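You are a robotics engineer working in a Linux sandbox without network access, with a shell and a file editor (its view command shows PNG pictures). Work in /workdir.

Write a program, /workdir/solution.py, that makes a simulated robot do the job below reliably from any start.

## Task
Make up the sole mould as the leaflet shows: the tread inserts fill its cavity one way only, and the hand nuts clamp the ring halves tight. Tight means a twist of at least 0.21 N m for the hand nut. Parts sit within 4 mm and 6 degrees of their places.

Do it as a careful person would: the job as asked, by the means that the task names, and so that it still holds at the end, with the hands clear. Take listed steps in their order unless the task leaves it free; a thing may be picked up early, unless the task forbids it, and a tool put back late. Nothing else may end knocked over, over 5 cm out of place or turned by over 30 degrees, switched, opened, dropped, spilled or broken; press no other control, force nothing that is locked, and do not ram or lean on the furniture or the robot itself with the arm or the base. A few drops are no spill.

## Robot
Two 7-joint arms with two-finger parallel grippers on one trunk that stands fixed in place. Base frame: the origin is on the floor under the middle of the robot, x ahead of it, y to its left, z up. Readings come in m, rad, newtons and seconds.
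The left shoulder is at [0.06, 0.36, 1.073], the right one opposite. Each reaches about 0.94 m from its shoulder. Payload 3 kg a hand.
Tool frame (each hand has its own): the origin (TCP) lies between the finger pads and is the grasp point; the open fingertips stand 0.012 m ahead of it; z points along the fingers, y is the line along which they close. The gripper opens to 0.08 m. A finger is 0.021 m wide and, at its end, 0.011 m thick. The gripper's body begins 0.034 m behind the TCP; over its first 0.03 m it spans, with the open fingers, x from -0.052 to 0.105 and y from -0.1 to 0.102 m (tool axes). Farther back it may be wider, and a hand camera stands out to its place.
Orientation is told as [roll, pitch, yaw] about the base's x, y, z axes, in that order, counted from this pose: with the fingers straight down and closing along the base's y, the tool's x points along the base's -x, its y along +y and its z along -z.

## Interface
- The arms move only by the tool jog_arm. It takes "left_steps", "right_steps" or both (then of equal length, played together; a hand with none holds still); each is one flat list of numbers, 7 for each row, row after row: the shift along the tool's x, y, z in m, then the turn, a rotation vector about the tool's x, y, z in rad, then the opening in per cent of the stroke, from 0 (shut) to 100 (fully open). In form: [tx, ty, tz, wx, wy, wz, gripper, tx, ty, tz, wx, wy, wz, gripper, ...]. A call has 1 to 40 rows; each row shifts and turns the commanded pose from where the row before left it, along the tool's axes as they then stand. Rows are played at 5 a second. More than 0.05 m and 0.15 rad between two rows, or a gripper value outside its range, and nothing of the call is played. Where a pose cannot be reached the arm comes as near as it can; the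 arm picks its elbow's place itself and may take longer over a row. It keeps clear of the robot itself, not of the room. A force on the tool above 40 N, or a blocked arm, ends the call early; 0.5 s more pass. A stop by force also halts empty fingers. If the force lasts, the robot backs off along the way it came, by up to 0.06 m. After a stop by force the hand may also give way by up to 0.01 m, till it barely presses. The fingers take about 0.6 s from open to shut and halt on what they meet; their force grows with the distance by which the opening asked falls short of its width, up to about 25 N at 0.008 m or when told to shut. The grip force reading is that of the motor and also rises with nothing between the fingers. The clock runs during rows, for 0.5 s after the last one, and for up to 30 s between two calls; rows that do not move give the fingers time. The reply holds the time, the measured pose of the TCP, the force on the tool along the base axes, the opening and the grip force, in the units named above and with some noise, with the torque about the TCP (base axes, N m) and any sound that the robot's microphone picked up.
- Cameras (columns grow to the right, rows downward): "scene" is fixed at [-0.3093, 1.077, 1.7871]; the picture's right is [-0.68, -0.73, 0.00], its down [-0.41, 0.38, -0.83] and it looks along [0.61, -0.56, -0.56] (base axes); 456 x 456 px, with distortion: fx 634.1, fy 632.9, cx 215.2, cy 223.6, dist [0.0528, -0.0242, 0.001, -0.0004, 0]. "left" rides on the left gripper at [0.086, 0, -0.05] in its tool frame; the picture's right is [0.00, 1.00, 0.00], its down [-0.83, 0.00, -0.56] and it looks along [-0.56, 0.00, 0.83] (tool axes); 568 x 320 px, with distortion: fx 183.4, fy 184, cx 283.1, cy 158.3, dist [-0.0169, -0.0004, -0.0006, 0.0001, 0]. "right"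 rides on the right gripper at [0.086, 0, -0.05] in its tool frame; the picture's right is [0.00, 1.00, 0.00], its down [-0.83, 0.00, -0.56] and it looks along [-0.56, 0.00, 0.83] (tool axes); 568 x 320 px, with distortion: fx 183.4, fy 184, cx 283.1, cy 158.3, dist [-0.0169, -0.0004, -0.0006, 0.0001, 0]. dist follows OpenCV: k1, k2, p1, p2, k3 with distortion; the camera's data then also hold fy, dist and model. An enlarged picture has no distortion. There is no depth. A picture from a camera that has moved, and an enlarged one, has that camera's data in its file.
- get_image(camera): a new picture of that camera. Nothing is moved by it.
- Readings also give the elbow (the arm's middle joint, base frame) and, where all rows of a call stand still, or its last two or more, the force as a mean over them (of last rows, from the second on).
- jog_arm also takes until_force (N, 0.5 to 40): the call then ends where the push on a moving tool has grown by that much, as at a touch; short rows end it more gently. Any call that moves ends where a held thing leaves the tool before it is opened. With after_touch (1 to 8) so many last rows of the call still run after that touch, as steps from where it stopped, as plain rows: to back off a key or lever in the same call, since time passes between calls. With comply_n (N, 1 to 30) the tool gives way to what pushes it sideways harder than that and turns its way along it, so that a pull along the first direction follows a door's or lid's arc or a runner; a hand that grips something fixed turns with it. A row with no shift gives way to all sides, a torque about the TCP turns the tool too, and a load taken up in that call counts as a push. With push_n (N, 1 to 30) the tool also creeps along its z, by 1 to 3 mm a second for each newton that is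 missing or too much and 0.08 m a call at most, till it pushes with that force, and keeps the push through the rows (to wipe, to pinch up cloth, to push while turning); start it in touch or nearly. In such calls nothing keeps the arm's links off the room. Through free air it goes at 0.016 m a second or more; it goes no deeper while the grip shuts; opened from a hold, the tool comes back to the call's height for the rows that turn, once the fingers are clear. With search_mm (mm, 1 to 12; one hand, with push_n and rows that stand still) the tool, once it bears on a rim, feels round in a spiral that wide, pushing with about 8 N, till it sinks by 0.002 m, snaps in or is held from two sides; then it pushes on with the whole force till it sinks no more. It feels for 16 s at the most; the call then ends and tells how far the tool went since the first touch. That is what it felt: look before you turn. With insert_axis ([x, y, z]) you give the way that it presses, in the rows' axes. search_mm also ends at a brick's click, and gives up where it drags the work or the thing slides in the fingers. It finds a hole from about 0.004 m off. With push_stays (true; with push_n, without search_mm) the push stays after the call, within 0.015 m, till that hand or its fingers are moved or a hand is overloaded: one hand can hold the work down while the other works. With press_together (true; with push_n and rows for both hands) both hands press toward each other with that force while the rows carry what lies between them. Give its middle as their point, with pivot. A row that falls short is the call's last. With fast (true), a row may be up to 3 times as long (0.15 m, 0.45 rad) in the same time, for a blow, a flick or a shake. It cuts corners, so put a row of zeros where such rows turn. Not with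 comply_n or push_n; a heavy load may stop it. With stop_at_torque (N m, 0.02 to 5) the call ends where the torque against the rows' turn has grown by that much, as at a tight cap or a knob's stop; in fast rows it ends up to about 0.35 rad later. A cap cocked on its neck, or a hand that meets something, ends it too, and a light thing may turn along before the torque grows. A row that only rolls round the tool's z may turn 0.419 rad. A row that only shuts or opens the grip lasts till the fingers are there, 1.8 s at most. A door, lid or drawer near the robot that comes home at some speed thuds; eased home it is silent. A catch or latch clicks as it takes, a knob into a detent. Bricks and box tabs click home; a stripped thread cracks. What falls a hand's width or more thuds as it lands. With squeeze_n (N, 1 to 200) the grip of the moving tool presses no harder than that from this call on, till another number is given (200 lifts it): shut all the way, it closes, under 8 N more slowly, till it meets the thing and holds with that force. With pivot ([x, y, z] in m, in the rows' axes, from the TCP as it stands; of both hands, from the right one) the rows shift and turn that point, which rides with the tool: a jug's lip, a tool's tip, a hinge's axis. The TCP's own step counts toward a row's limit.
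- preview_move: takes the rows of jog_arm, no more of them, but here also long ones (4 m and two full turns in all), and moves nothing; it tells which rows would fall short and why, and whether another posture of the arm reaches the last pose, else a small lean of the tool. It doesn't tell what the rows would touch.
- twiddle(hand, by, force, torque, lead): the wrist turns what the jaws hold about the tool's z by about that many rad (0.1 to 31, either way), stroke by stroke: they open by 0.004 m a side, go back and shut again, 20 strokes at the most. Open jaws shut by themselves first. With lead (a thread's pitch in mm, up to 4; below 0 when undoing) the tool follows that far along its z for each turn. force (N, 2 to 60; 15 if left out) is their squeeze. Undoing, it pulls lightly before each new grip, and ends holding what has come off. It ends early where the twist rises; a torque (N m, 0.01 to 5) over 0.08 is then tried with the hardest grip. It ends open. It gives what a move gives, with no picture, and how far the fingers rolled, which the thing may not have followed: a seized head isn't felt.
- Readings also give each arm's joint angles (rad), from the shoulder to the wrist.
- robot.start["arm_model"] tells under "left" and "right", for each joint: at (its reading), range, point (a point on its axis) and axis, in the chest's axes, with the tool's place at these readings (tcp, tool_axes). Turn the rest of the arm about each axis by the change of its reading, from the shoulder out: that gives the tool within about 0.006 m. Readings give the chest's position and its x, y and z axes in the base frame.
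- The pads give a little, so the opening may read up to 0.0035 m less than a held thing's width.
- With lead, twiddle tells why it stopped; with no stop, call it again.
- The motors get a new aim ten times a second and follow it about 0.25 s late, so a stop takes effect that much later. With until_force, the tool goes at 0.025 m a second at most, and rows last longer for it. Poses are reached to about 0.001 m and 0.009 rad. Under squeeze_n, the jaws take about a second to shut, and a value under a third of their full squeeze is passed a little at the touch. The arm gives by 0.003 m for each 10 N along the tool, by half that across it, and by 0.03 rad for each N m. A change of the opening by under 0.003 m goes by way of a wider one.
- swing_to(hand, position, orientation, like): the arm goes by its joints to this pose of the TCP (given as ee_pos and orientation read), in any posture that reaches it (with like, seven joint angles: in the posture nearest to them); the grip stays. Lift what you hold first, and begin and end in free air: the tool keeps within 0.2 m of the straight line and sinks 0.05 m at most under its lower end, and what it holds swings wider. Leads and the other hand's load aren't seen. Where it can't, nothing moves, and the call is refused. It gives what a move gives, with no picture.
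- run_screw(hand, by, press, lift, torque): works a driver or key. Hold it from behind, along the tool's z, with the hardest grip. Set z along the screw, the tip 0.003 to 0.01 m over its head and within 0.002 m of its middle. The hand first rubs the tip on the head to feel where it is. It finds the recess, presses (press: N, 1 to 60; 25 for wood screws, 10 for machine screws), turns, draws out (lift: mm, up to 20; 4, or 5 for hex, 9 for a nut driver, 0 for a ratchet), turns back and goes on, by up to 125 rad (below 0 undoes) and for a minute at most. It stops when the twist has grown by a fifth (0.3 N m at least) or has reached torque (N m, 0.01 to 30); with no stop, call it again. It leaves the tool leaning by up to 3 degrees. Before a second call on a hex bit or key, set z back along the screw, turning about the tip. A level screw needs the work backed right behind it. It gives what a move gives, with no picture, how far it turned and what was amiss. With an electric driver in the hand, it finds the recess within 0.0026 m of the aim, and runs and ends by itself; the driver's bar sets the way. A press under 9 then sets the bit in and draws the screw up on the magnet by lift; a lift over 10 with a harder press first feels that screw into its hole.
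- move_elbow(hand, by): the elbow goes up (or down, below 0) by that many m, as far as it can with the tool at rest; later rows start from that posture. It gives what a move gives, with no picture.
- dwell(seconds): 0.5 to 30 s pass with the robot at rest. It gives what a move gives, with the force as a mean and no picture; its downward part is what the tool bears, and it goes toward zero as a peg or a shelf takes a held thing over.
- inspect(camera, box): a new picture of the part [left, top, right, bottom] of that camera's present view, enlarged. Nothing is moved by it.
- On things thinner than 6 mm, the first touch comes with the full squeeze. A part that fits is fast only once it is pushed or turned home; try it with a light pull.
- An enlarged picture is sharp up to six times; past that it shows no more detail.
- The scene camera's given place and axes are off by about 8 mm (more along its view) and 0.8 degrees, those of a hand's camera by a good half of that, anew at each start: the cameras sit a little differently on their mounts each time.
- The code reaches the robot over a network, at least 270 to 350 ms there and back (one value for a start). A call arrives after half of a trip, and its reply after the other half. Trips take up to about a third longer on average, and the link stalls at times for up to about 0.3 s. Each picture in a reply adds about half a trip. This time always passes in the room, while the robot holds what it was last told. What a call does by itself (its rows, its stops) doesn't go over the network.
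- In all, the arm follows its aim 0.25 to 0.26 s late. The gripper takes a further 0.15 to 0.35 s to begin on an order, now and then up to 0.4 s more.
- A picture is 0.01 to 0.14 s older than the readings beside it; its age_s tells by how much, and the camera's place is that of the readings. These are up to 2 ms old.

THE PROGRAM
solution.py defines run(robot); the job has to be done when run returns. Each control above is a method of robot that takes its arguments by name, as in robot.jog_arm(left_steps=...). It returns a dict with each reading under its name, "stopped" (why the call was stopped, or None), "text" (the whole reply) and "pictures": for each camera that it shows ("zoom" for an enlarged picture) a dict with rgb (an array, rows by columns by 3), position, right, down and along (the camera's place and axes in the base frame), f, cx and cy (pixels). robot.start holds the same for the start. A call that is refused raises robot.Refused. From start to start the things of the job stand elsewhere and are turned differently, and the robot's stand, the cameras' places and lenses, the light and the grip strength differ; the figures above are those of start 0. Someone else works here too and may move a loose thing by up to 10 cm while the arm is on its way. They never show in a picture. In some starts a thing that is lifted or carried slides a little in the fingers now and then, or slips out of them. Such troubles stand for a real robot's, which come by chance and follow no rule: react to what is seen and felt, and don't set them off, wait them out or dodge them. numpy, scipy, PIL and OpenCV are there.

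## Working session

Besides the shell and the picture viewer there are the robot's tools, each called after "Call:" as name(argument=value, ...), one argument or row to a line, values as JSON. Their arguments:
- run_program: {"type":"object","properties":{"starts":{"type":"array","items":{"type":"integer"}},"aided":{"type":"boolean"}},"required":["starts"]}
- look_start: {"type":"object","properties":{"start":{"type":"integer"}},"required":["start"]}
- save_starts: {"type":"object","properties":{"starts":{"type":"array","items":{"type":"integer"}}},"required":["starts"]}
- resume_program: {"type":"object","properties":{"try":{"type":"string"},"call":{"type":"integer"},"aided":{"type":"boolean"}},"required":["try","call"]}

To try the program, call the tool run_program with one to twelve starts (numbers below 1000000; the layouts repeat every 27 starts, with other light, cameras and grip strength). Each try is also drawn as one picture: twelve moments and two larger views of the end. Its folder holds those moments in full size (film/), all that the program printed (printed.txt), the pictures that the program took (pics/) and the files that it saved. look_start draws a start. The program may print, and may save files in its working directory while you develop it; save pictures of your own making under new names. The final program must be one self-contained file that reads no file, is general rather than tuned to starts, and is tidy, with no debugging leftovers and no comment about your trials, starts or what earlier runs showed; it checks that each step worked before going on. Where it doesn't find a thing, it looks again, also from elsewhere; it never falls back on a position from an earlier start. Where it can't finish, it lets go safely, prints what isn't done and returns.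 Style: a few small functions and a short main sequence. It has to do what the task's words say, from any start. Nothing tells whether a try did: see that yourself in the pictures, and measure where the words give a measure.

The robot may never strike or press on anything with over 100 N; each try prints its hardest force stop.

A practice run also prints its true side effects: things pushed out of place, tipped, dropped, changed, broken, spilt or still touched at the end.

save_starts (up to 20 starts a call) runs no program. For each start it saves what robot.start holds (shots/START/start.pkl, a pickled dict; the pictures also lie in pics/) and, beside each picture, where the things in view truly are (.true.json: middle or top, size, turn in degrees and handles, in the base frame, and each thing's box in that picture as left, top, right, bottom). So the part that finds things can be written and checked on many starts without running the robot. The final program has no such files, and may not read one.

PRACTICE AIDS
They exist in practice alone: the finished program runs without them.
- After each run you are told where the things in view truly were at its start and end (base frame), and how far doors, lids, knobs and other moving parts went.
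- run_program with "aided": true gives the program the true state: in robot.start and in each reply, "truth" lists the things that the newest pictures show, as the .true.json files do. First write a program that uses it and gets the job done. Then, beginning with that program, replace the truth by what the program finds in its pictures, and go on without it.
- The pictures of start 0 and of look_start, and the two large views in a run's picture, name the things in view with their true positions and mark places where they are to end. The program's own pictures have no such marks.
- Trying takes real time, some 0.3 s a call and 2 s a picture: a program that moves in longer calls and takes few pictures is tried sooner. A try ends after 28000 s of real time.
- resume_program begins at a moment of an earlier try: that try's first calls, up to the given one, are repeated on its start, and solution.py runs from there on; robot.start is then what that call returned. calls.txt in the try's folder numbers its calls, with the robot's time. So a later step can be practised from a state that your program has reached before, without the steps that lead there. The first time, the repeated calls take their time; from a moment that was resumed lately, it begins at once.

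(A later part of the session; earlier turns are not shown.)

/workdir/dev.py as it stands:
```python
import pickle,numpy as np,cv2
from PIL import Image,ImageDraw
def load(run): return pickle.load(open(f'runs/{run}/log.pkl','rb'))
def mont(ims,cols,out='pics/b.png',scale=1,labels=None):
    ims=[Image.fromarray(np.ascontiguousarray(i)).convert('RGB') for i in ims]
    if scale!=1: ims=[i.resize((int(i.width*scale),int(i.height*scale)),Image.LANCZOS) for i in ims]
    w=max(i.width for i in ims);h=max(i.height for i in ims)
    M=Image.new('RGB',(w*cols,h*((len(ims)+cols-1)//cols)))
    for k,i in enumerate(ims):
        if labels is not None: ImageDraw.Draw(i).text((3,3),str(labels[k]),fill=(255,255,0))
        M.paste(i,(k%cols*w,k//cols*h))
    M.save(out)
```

View /workdir/pics/b.png

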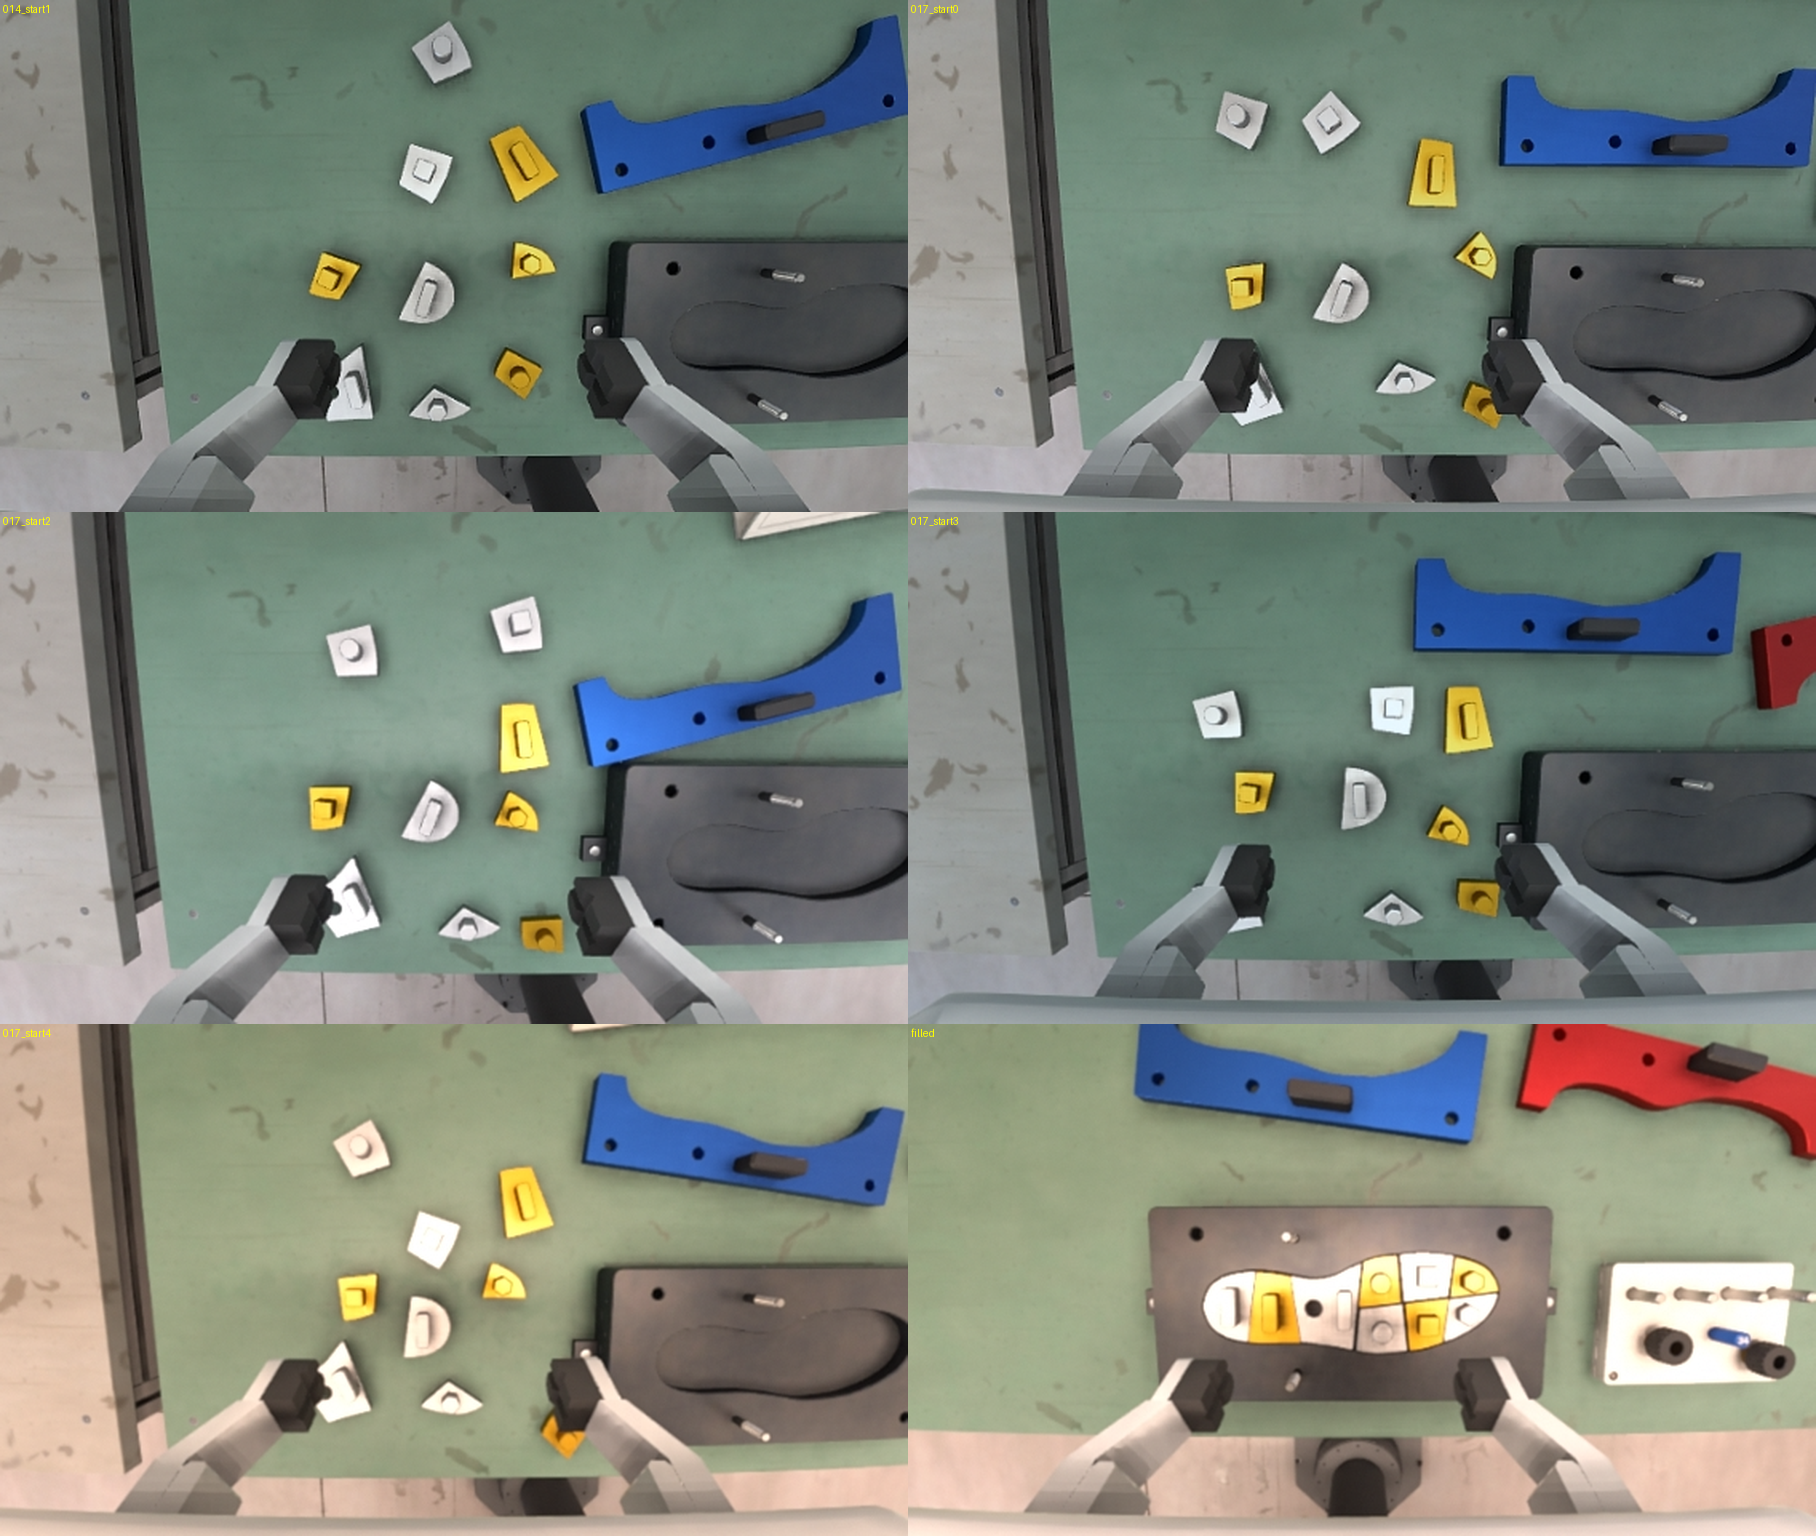

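```bash
cd /workdir && python3 -c "
from dev import *
L=load('017_start2')
S=[l for l in L if l['tag'].split()[0] in ('heel_tip','toe_far','tread_far','ball_near') and not l['tag'].endswith('over') or l['tag'] in ('heel_tip hover','toe_far hover','tread_far hover','ball_near hover')]
S=S[:24]
mont([l['pic']['rgb'] for l in S],4,scale=0.85,labels=[l['tag'] for l in S])
S=[l for l in L if l['tag'].split()[0] in ('filled','tray','plug','pillar','blue','red','nut')]
idx=[0,1,2,3,4,5,6,7,8,9,10,11,12,13,14,15]+list(range(34,42))
mont([S[i]['pic']['rgb'] for i in idx],4,scale=0.85,labels=[S[i]['tag'] for i in idx],out='pics/c.png')
"
```

```text
(no output)
```

View /workdir/pics/b.png

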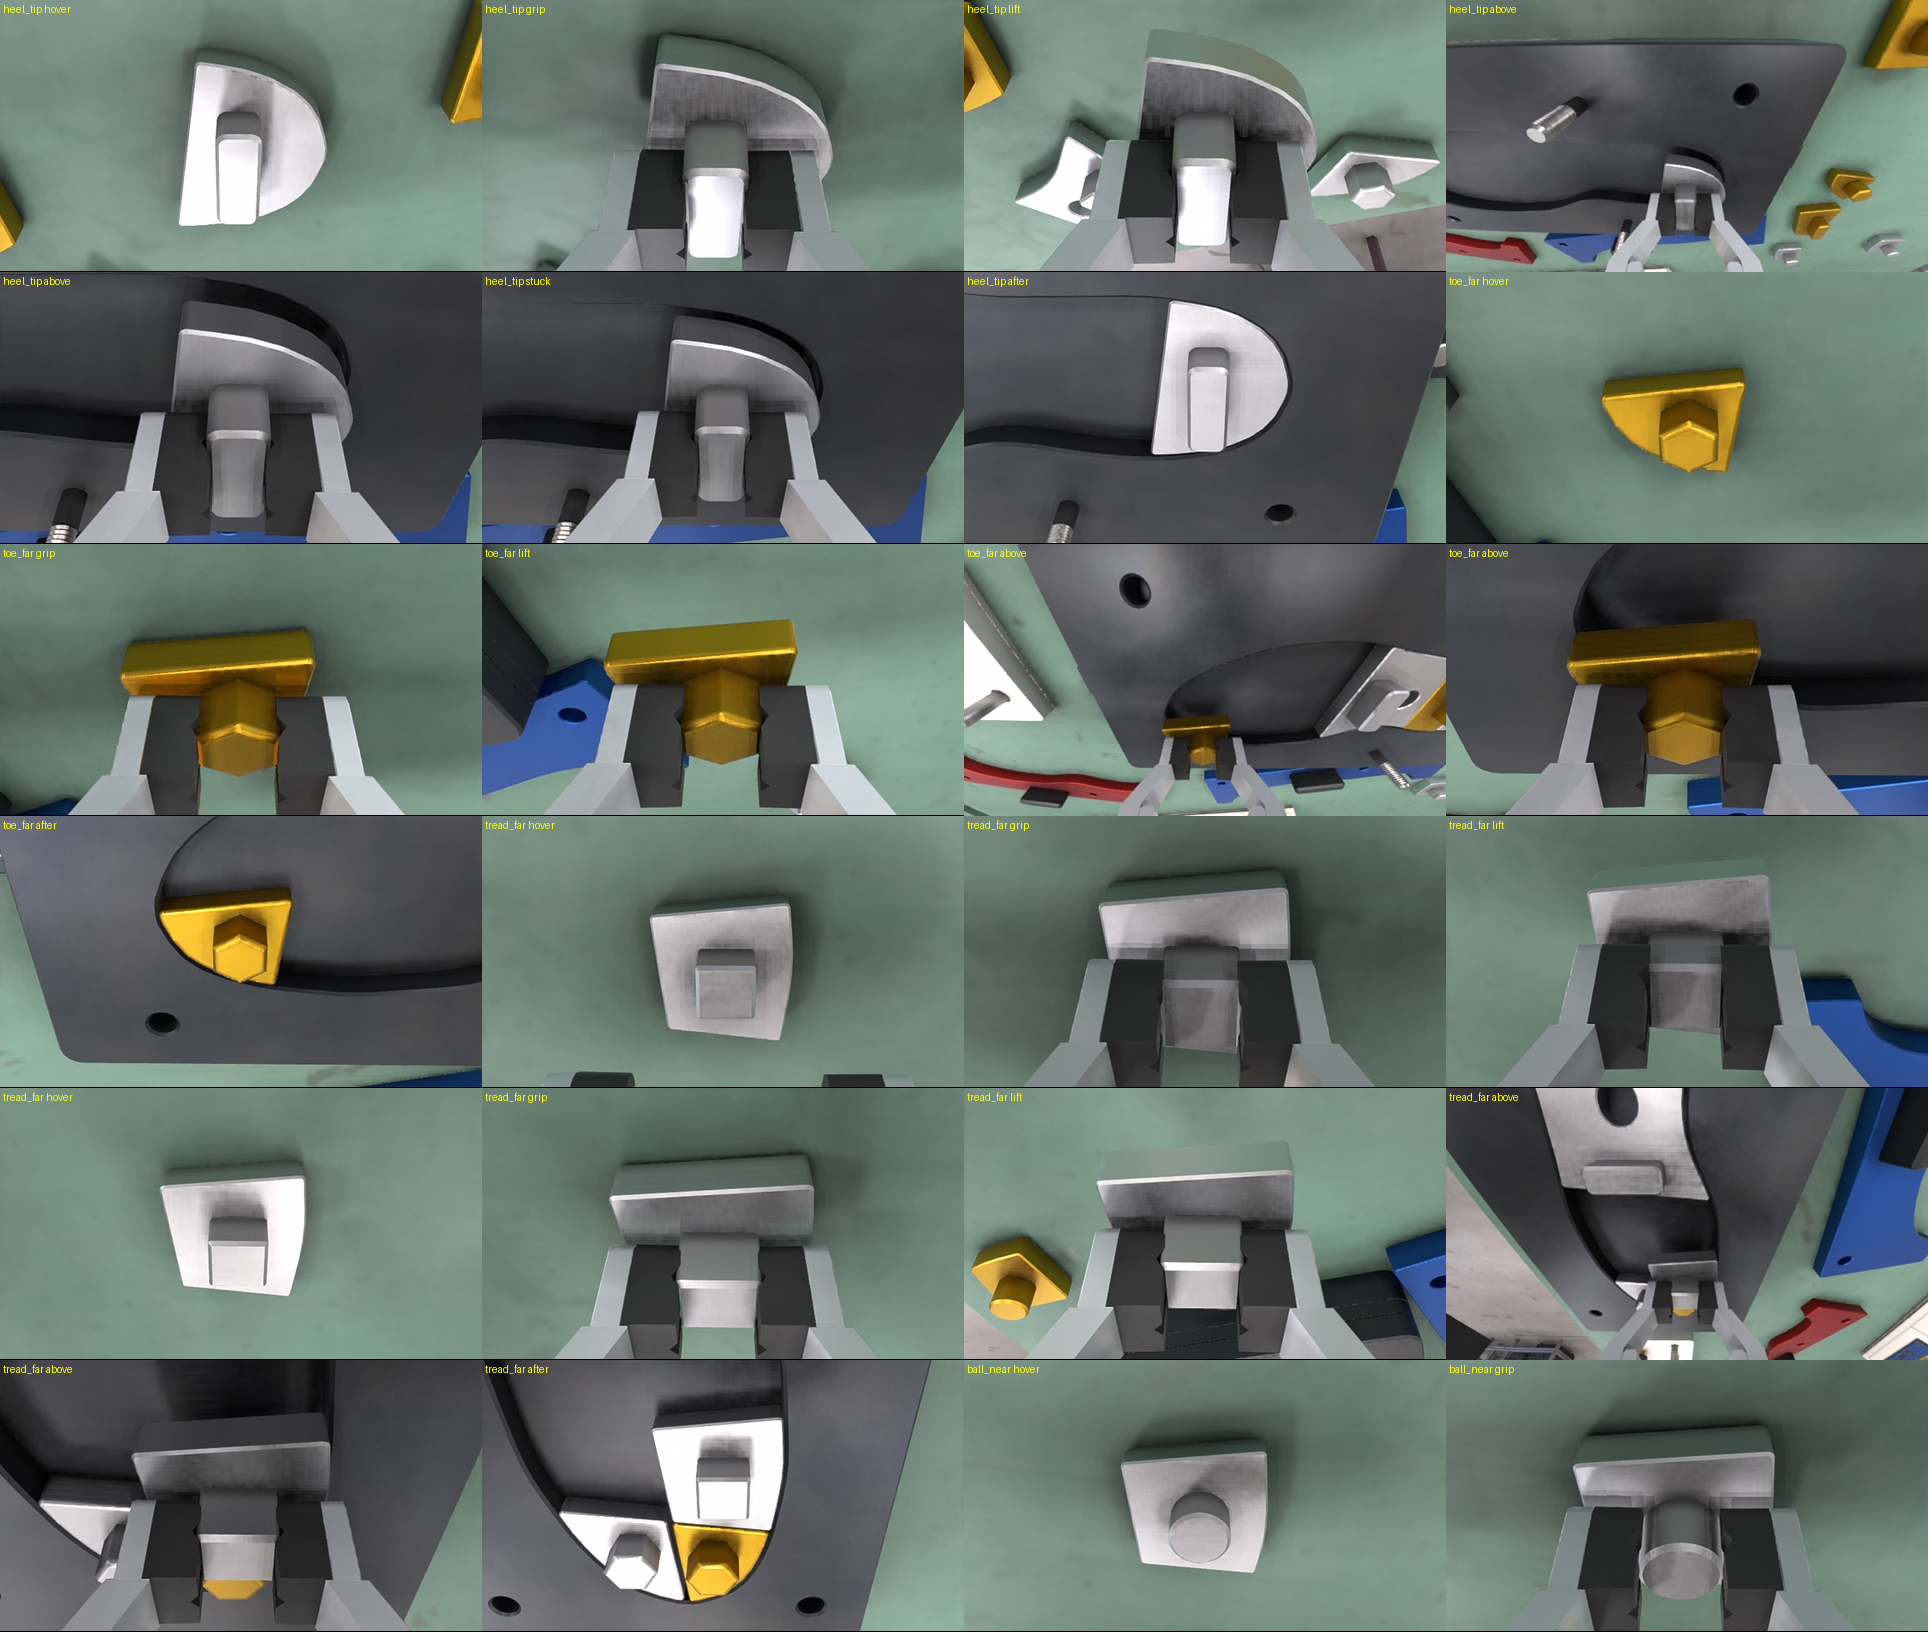

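View /workdir/pics/c.png

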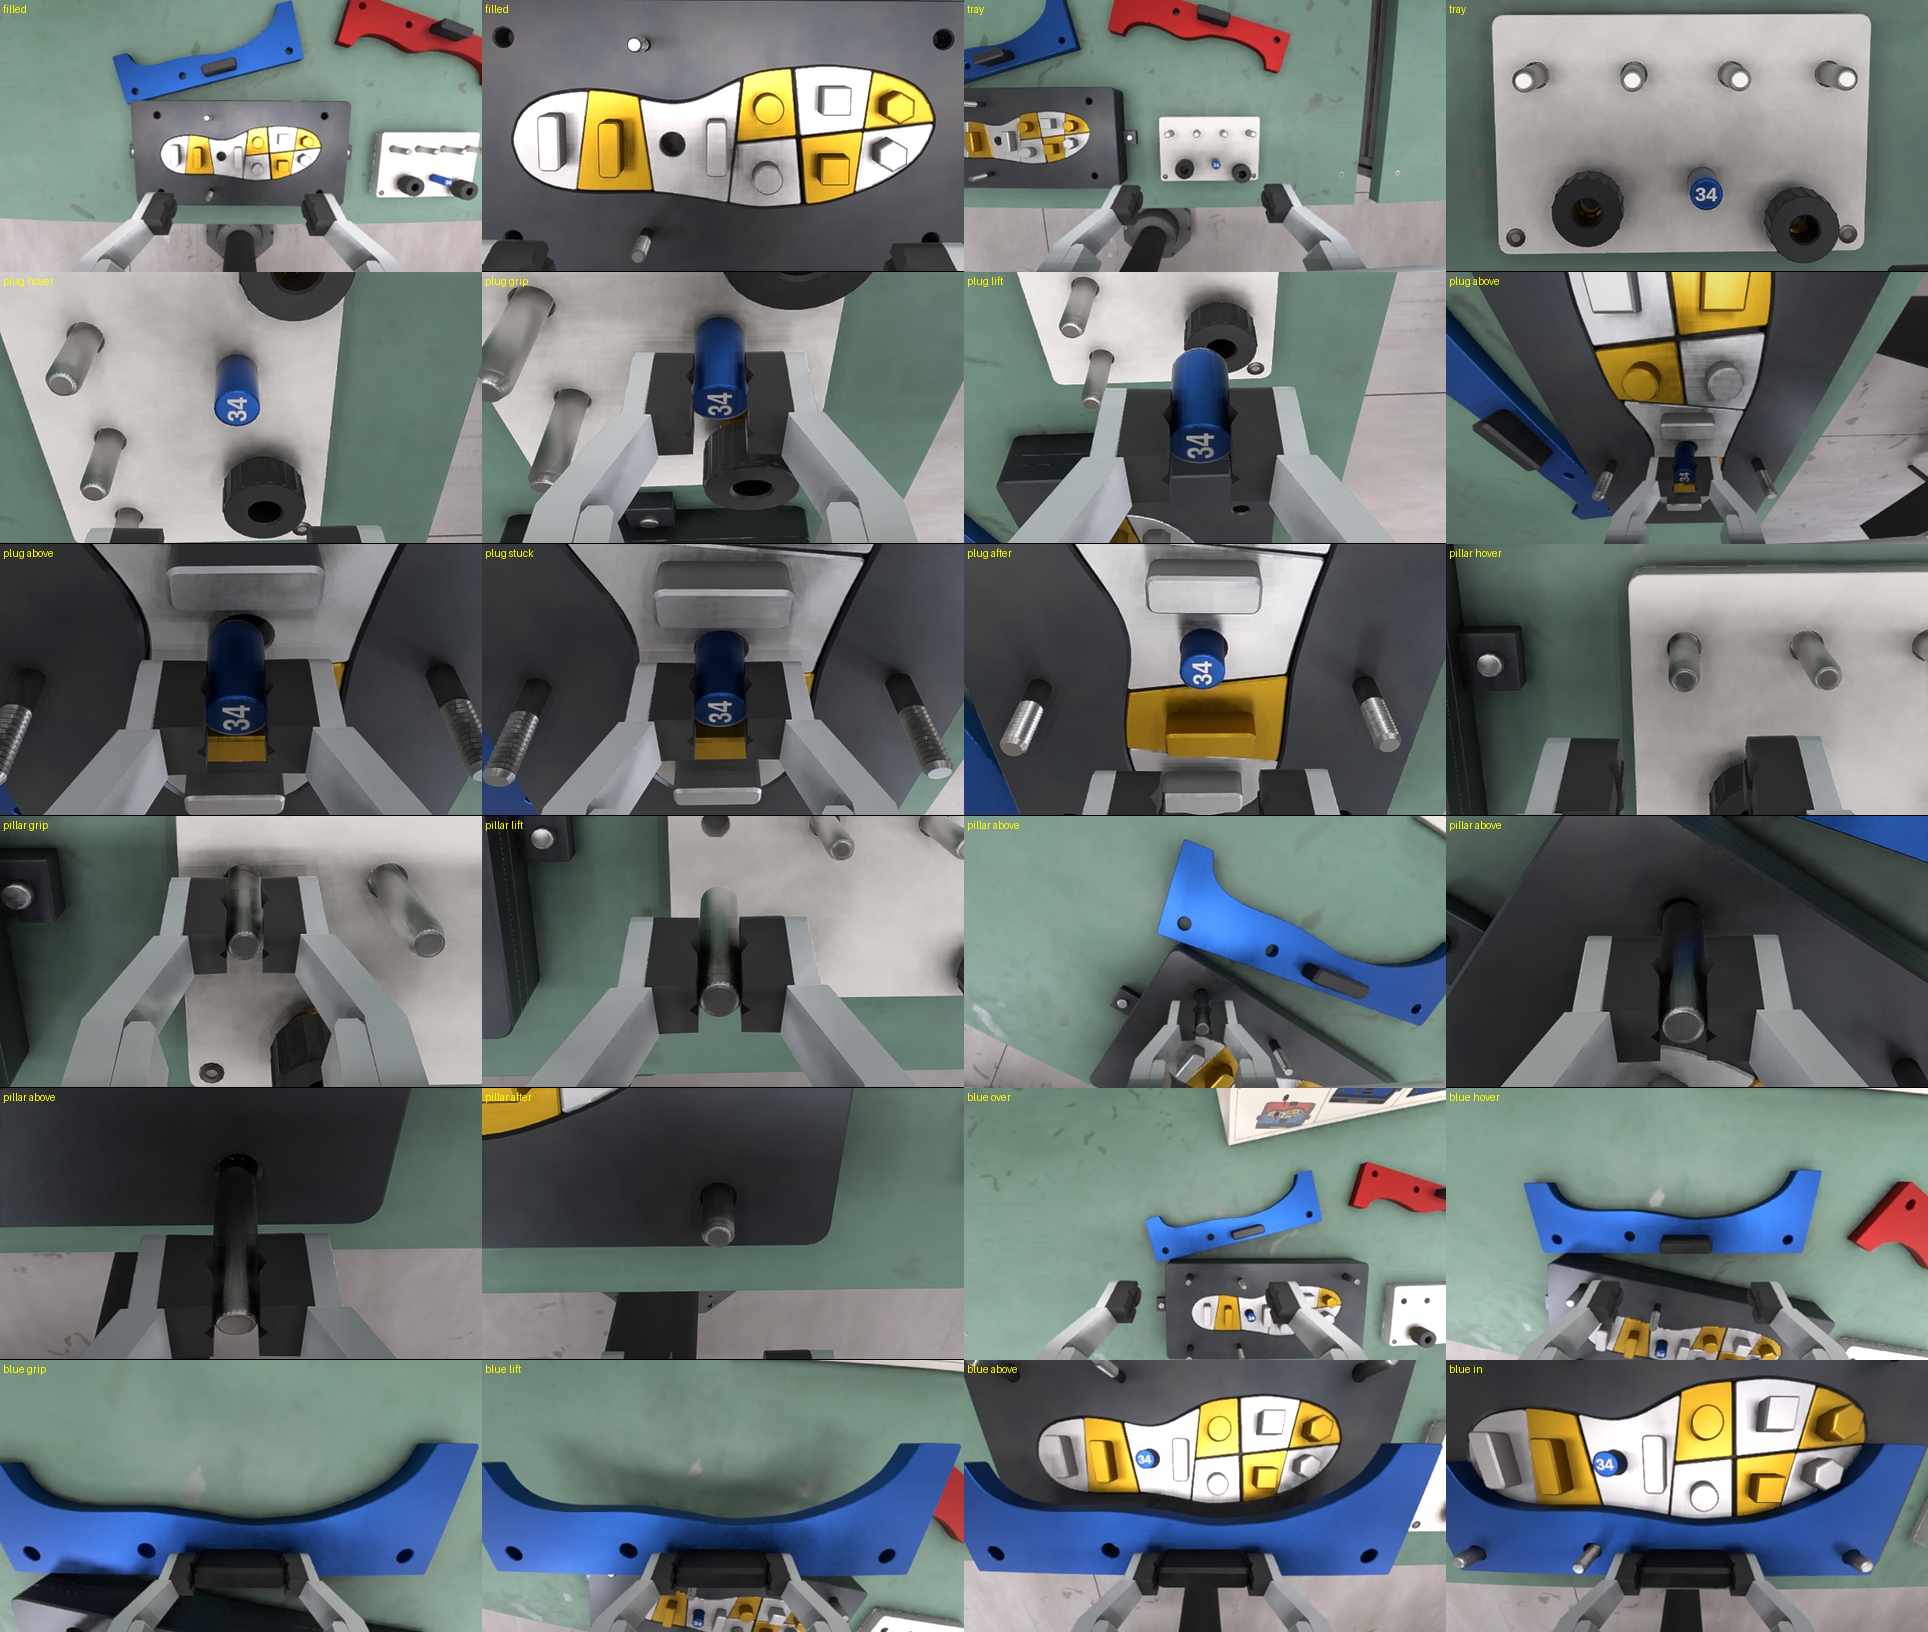

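```bash
cd /workdir && python3 -c "
import pickle,numpy as np
for i in range(20):
    s=pickle.load(open(f'shots/{i}/start.pkl','rb'))
    print(i,s['chest position'],s['left_ee_pos'],s['right_ee_pos'],np.round(s['pictures']['scene']['position'],2),s['pictures']['left']['f'],s['pictures']['left']['rgb'].shape,s['pictures']['left']['dist'][:2])
"; grep -v -e 'stops so far' runs/017_start3/printed.txt | grep -v -e "^  grip" -e snug | cut -c1-150 | head -150
```

```text
0 [0.0001, 0.0002, 1.0733] [0.5116, 0.269, 1.0003] [0.5217, -0.1966, 1.031] [-0.31  1.08  1.79] 183.4 (320, 568, 3) [-0.0169 -0.0004]
1 [-0.0015, 0.0002, 1.0732] [0.6235, 0.3033, 1.105] [0.5748, -0.145, 1.0291] [ 0.66 -0.65  1.59] 183.4 (320, 568, 3) [-0.0169 -0.0004]
2 [0.0002, 0.0001, 1.0734] [0.5326, 0.3493, 1.0823] [0.5315, -0.2009, 1.0071] [ 0.61 -0.98  1.75] 183.4 (320, 568, 3) [-0.0169 -0.0004]
3 [0.0001, 0.0002, 1.0739] [0.5397, 0.3678, 1.0438] [0.5244, -0.1502, 1.0725] [ 0.49 -0.61  1.54] 183.4 (320, 568, 3) [-0.0169 -0.0004]
4 [-0.0006, 0.0002, 1.0734] [0.5835, 0.2932, 1.0181] [0.5848, -0.2158, 1.0176] [ 0.07 -0.77  2.28] 183.4 (320, 568, 3) [-0.0169 -0.0004]
5 [-0.0001, 0.0003, 1.0731] [0.5713, 0.3037, 1.0749] [0.6247, -0.2532, 1.0603] [0.62 0.63 1.65] 183.4 (320, 568, 3) [-0.0169 -0.0004]
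6 [-0.0001, -0.0009, 1.0734] [0.4632, 0.2883, 1.0704] [0.5498, -0.1144, 1.0235] [0.46 1.11 1.58] 183.4 (320, 568, 3) [-0.0169 -0.0004]
7 [0.0006, 0.0005, 1.0724] [0.4867, 0.3019, 1.1021] [0.5208, -0.1961, 1.0004] [0.54 0.8  1.43] 183.4 (320, 568, 3) [-0.0169 -0.0004]
8 [-0.0004, -0.0001, 1.0732] [0.5606, 0.3675, 1.0532] [0.6406, -0.2702, 1.1072] [ 0.09 -0.96  1.55] 183.4 (320, 568, 3) [-0.0169 -0.0004]
9 [-0.0002, -0.0, 1.0739] [0.6134, 0.2639, 1.012] [0.5851, -0.2596, 1.0372] [ 0.48 -0.89  1.81] 183.4 (320, 568, 3) [-0.0169 -0.0004]
10 [0.0002, 0.0001, 1.0733] [0.6222, 0.2655, 1.0839] [0.5357, -0.1925, 1.0713] [ 0.53 -0.92  1.08] 183.4 (320, 568, 3) [-0.0169 -0.0004]
11 [-0.0001, -0.0006, 1.0725] [0.5617, 0.3796, 1.0773] [0.6765, -0.1667, 1.0954] [0.6  0.61 1.64] 183.4 (320, 568, 3) [-0.0169 -0.0004]
12 [-0.0005, 0.0006, 1.0726] [0.5285, 0.239, 1.0481] [0.4987, -0.1478, 1.0791] [0.36 0.75 1.93] 183.4 (320, 568, 3) [-0.0169 -0.0004]
13 [0.001, 0.0003, 1.0734] [0.5315, 0.3347, 1.0365] [0.5231, -0.1253, 1.0601] [ 0.57 -0.77  1.49] 183.4 (320, 568, 3) [-0.0169 -0.0004]
14 [-0.0001, 0.0002, 1.0742] [0.5641, 0.2738, 1.0107] [0.5748, -0.1523, 1.0473] [ 0.24 -0.59  1.48] 183.4 (320, 568, 3) [-0.0169 -0.0004]
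15 [-0.0011, -0.0004, 1.0725] [0.601, 0.2754, 1.0886] [0.5662, -0.2228, 1.0242] [ 0.59 -0.73  1.53] 183.4 (320, 568, 3) [-0.0169 -0.0004]
16 [-0.0002, 0.0006, 1.0729] [0.4853, 0.2913, 1.0671] [0.5711, -0.2336, 1.0274] [0.42 0.74 1.93] 183.4 (320, 568, 3) [-0.0169 -0.0004]
17 [0.0006, -0.001, 1.0725] [0.5005, 0.321, 1.0572] [0.6258, -0.1353, 1.0271] [0.54 0.67 1.57] 183.4 (320, 568, 3) [-0.0169 -0.0004]
18 [0.0011, -0.0001, 1.0729] [0.497, 0.3255, 1.033] [0.5711, -0.1563, 1.0739] [0.51 0.89 1.84] 183.4 (320, 568, 3) [-0.0169 -0.0004]
19 [0.0, -0.0008, 1.072] [0.5836, 0.3506, 1.0334] [0.6764, -0.1484, 1.0903] [0.58 0.57 1.68] 183.4 (320, 568, 3) [-0.0169 -0.0004]
heel_tip
   lift ([0.73, 0.32, 0.8], 93.0, 0) 0.0107
   above ([0.691, 0.099, 0.78], -90.0, 1) 0.0107
  down t=56.4 [-0.9 -0.6  4.8] F [-0.7 -0.7 -0.5] w 10.7 36.2
  {'push_n': 14, 'comply_n': 1} t=60.1 [-0.4  0.3  4.1] F [-0.1  0.2 14.2] w 10.7 36.0
   !! the left tool went since the first touch: [-0.0016, -0.0019, -0.0001]
   !! stopped in row 12 (left hand): it sank and bears again, or is held from two sides; the commanded pose is now the measured one
  {'push_n': 14, 'search_mm': 3} t=67.3 [-2.1 -3.4  4.1] F [-0.9  0.2  1.7] w 10.7 35.8
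  FAILED ([0.691, 0.099, 0.77], -91.0, 0)
   lift ([0.722, 0.303, 0.801], -91.0, 0) 0.0105
   !! stopped in row 1 (left hand): the held thing left the tool; the commanded pose is now the measured one
   above ([0.709, 0.199, 0.755], -96.0, 14) 0.0
  DROPPED
  LOST ([0.709, 0.199, 0.755], -96.0, 14)
heel
   lift ([0.803, 0.224, 0.8], -83.0, 0) 0.011
   above ([0.69, 0.063, 0.783], -90.0, 0) 0.011
  down t=175.1 [ 0.4 -0.9  0.1] F [-0.3  0.6  0.3] w 11.0 36.1
   END ([0.69, 0.067, 0.77], -90.0, 0) [690.3  62.7 768. ]
waist
   lift ([0.625, 0.451, 0.8], -69.0, 0) 0.0108
   above ([0.689, 0.017, 0.779], -91.0, 2) 0.0108
  down t=224.7 [ 0.7 -1.   7.2] F [ 4.1 -1.4 -0.2] w 10.8 35.9
  {'push_n': 14, 'comply_n': 1} t=228.4 [ 1.3 -0.9  5. ] F [-1.1  0.6 12.6] w 10.8 35.8
   !! the left tool went since the first touch: [0.0015, -0.0013, -0.0002]
   !! stopped in row 12 (left hand): it sank and bears again, or is held from two sides; the commanded pose is now the measured one
  {'push_n': 14, 'search_mm': 3} t=233.7 [ 2.9 -2.5  4.1] F [-0.4 -0.2  0.6] w 10.8 36.0
  FAILED ([0.69, 0.017, 0.77], -91.0, 0)
   lift ([0.72, 0.316, 0.798], -89.0, 0) 0.0111
   above ([0.688, 0.019, 0.782], -91.0, 0) 0.0111
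  down t=300.8 [-0.1  1.1 -0. ] F [ 0.4 -0.5  0.7] w 11.1 35.9
   END ([0.69, 0.019, 0.77], -90.0, 0) [688.6  17.5 768. ]
toe_far
   lift ([0.699, 0.234, 0.8], -111.0, 0) 0.0151
   above ([0.715, -0.102, 0.784], -90.0, 1) 0.0151
   !! stopped in row 11 (left hand): the held thing left the tool; the commanded pose is now the measured one
  down t=352.8 [0.4 0.3 7.5] F [0.2 0.  0.4] w 0.0 25.8
  {'push_n': 14, 'comply_n': 1} t=356.6 [0.5 0.2 7.3] F [ 2.7 -0.4 12. ] w 0.0 25.7
   !! the left tool went since the first touch: [0.0001, -0.0029, 0.0]
  {'push_n': 14, 'search_mm': 3} t=374.1 [ 0.6 -3.1  7.5] F [0.8 0.  7.6] w 0.0 25.1
  FAILED ([0.715, -0.102, 0.77], -90.0, 0)
  LOST ([0.714, -0.1, 0.77], -88.0, 0)
toe_near
   lift ([0.61, 0.289, 0.8], -135.0, 0) 0.0147
   above ([0.68, -0.099, 0.782], -90.0, 1) 0.0147
  down t=439.4 [ 0.5 -0.8  0. ] F [1.  0.9 0. ] w 14.7 35.7
   END ([0.681, -0.1, 0.77], -90.0, 0) [680.8 -99.7 768. ]
tread_far
   lift ([0.811, 0.292, 0.8], 177.0, 0) 0.0144
   above ([0.715, -0.062, 0.784], -90.0, 0) 0.0144
  down t=499.4 [0.5 0.7 8.2] F [-0.2 -0.7  0.2] w 14.4 35.8
  {'push_n': 14, 'comply_n': 1} t=503.1 [ 0.3 -0.1  0.2] F [ 0.9  0.3 13.9] w 14.4 35.3
   END ([0.714, -0.062, 0.77], -90.0, 0) [713.8 -63.1 768. ]
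tread_near
   lift ([0.732, 0.422, 0.801], -99.0, 0) 0.0148
   above ([0.675, -0.064, 0.784], -90.0, 0) 0.0148
  down t=554.1 [-1.3 -1.1 -1. ] F [-0.9 -1.  -0.3] w 14.8 35.9
   END ([0.675, -0.064, 0.77], -89.0, 0) [675.6 -63.5 768. ]
ball_far
   lift ([0.629, 0.206, 0.801], -9.0, 0) 0.016
   above ([0.712, -0.027, 0.783], -89.0, 1) 0.016
  down t=613.5 [ 1.4 -1.4  9.1] F [ 0.   0.  -0.9] w 16.0 35.9
  {'push_n': 14, 'comply_n': 1} t=617.2 [0.6 0.1 0.7] F [ 1.1  0.7 12.5] w 16.0 36.4
   END ([0.712, -0.027, 0.77], -89.0, 0) [710.4 -25.6 768. ]
ball_near
   lift ([0.804, 0.451, 0.801], 8.0, 0) 0.0156
   above ([0.674, -0.025, 0.782], -91.0, 0) 0.0156
  down t=667.8 [ 1.3 -0.4  7. ] F [0.3 0.  0.7] w 15.6 35.8
  {'push_n': 14, 'comply_n': 1} t=671.5 [ 1.3 -0.7 -0.3] F [ 0.   0.1 14.1] w 15.6 36.0
   END ([0.673, -0.026, 0.77], -91.0, 0) [672.  -25.4 768. ]
heel_tip ([0.71, 0.199, 0.755], -96.0, 14) [691.4  99.  768. ]
heel ([0.69, 0.067, 0.77], -90.0, 0) [690.3  62.7 768. ]
waist ([0.69, 0.019, 0.77], -90.0, 0) [688.6  17.5 768. ]
toe_far ([0.714, -0.101, 0.77], -90.0, 0) [ 713.6 -101.2  768. ]
toe_near ([0.681, -0.1, 0.77], -89.0, 0) [680.8 -99.7 768. ]
tread_far ([0.714, -0.063, 0.77], -89.0, 0) [713.8 -63.1 768. ]
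tread_near ([0.675, -0.064, 0.77], -89.0, 0) [675.6 -63.5 768. ]
ball_far ([0.712, -0.027, 0.77], -91.0, 0) [710.4 -25.6 768. ]
ball_near ([0.673, -0.026, 0.77], -91.0, 0) [672.  -25.4 768. ]
plug ([0.642, -0.307, 0.767], -104.0, 0)
  lift t=713.1 [ 0.8 -0.7 69.3] F [ 0.9 -0.6  1. ] w 12.6 36.3
([0.691, 0.029, 0.783], -89.0, 0) 0.0126
  down t=732.9 [ 0.8 -0.2 10.2] F [-0.2  0.   0.7] w 12.6 36.4
  {'push_n': 14, 'comply_n': 1} t=736.6 [0.4 1.2 9.5] F [-1.7 -0.4 13.6] w 12.6 36.2
   !! the right tool went since the first touch: [-0.0027, 0.0017, -0.0096]
   !! stopped in row 12 (right hand): it sank and bears again, or is held from two sides; the commanded pose is now the measured one
  {'push_n': 14, 'search_mm': 3} t=741.6 [-0.8  2.2  1.4] F [ 0.1 -1.1  0.3] w 12.6 35.8
True
END ([0.689, 0.032, 0.771], -89.0, 0)
pillar -125 60
  lift t=766.8 [-1.2  1.  67.4] F [-0.5  0.3 -0.4] w 8.5 36.1
[([0.75, 0.125, 0.789], 0), ([0.698, -0.293, 0.763], 0), ([0.698, -0.337, 0.763], 0), ([0.698, -0.381, 0.763], 0)] 0.009
  down t=780.2 [-0.7 -0.1  6.3] F [ 0.1 -1.1 -0.7] w 9.0 36.6
  {'push_n': 14, 'comply_n': 1} t=783.9 [1.6 0.6 1.5] F [-0.5  0.1 12.9] w 9.0 36.6
True
END [([0.75, 0.125, 0.773], 0), ([0.698, -0.293, 0.763], 0), ([0.698, -0.337, 0.763], 0), ([0.698, -0.381, 0.763], 0)]
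pillar -125 -60
  lift t=809.4 [ 0.5 -0.4 71.1] F [-0.1  0.1 -1.1] w 8.7 35.8
[([0.75, 0.125, 0.773], 0), ([0.631, 0.125, 0.792], 0), ([0.698, -0.337, 0.763], 0), ([0.698, -0.381, 0.763], 0)] 0.0087
  down t=828.7 [-0.2 -0.8  0.6] F [-0.2  0.   0.1] w 8.7 36.0
True
END [([0.75, 0.125, 0.773], 0), ([0.63, 0.125, 0.773], 0), ([0.698, -0.337, 0.763], 0), ([0.698, -0.381, 0.763], 0)]
pillar 125 60
  lift t=857.8 [ 0.2 -0.2 70.6] F [ 0.3  0.4 -0.1] w 9.0 35.7
[([0.75, 0.125, 0.773], 0), ([0.63, 0.125, 0.773], 0), ([0.75, -0.124, 0.791], 0), ([0.698, -0.381, 0.763], 0)] 0.009
  down t=879.7 [-0.8 -0.5  1.9] F [-0.3 -0.3 -0.2] w 9.0 35.9
True
END [([0.75, 0.125, 0.773], 0), ([0.63, 0.125, 0.773], 0), ([0.75, -0.125, 0.773], 0), ([0.698, -0.381, 0.763], 0)]
pillar 125 -60
  lift t=907.7 [-1.5 -0.8 70.6] F [-0.5 -1.1 -0.7] w 8.8 36.3
[([0.75, 0.125, 0.773], 0), ([0.63, 0.125, 0.773], 0), ([0.75, -0.125, 0.773], 0), ([0.631, -0.125, 0.793], 0)] 0.0088
  down t=919.3 [ 0.5 -0.7 12.9] F [ 0.7 -0.3  0.4] w 8.8 36.0
  {'push_n': 14, 'comply_n': 1} t=923.0 [ 1.5  0.1 -5.1] F [-0.5  0.  14.1] w 9.3 35.5
True
END [([0.75, 0.125, 0.773], 0), ([0.63, 0.125, 0.773], 0), ([0.75, -0.125, 0.773], 0), ([0.63, -0.125, 0.773], 0)]
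blue
([0.905, 0.126, 0.755], -91.0, 0)
 yaw -3.159045946109736 lean 0.4 0.7104510569883764
  lift t=950.5 [ 0.3  1.6 71.4] F [ 0.6  0.4 -5.2] w 51.6 35.9
([0.905, 0.127, 0.829], -91.0, 0) [-0.1  0.1 -0. ]
  above t=962.5 [ 1.  -0.5 33.7] F [-0.1 -0.1 -5.3] w 51.6 36.0
([0.658, -0.001, 0.818], -91.0, 0) [-0.004, 0.395, 3.133]
  down t=971.3 [0.4 0.1 1.1] F [ 0.   1.  -3.5] w 51.6 35.9
True
END ([0.658, 0.0, 0.785], -90.0, 0)
red
([0.878, -0.198, 0.755], -78.0, 0)
 yaw 3.3510321638291125 lean 0.4 0.7130489745901692
  lift t=1004.6 [-2.1  0.3 74.5] F [-0.1  0.4 -4.1] w 51.5 35.6
([0.878, -0.198, 0.83], -78.0, 0) [-0.1 -0.1  0. ]
  above t=1021.2 [ 0.9 -0.9 32.3] F [ 0.  -0.1 -5. ] w 51.5 35.8
([0.73, -0.001, 0.818], -90.0, 0) [-0.001, 0.397, -3.134]
  down t=1030.1 [-0.7 -0.1  0.2] F [-0.1 -0.5 -2.4] w 51.5 36.3
True
END ([0.729, -0.001, 0.785], -90.0, 0)
[array([ 0.7, -0.4,  0.8]), array([ 0.7, -0.3,  0.8]), array([ 0.6, -0.2,  0.8]), array([ 0.6, -0.4,  0.8])]
  down t=1121.6 [ 0.7  0.6 -7.2] F [0.9 0.9 1. ] w 28.6 36.3
  push t=1124.1 [ 0.7  0.6 -7.2] F [1.6 0.8 6.1] w 28.6 35.6
[]
   !! fingers rolled: 18.675
   !! strokes: 7
  twiddle t=1191.5 [  1.3  -0.2 -11. ] F [ 0.4 -0.9  0.3] w 44.8 0.0
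[0.003, -0.001, -1.399] [ 0. -0. -0.] None
[]
   !! fingers rolled: 15.533
   !! strokes: 6
  twiddle t=1257.2 [ -0.4   0.7 -14.9] F [ 0.   0.4 -0.8] w 44.6 0.1
[-0.006, -0.016, -1.234] [-0.  0.  0.] None
[]
   !! fingers rolled: 5.061
```

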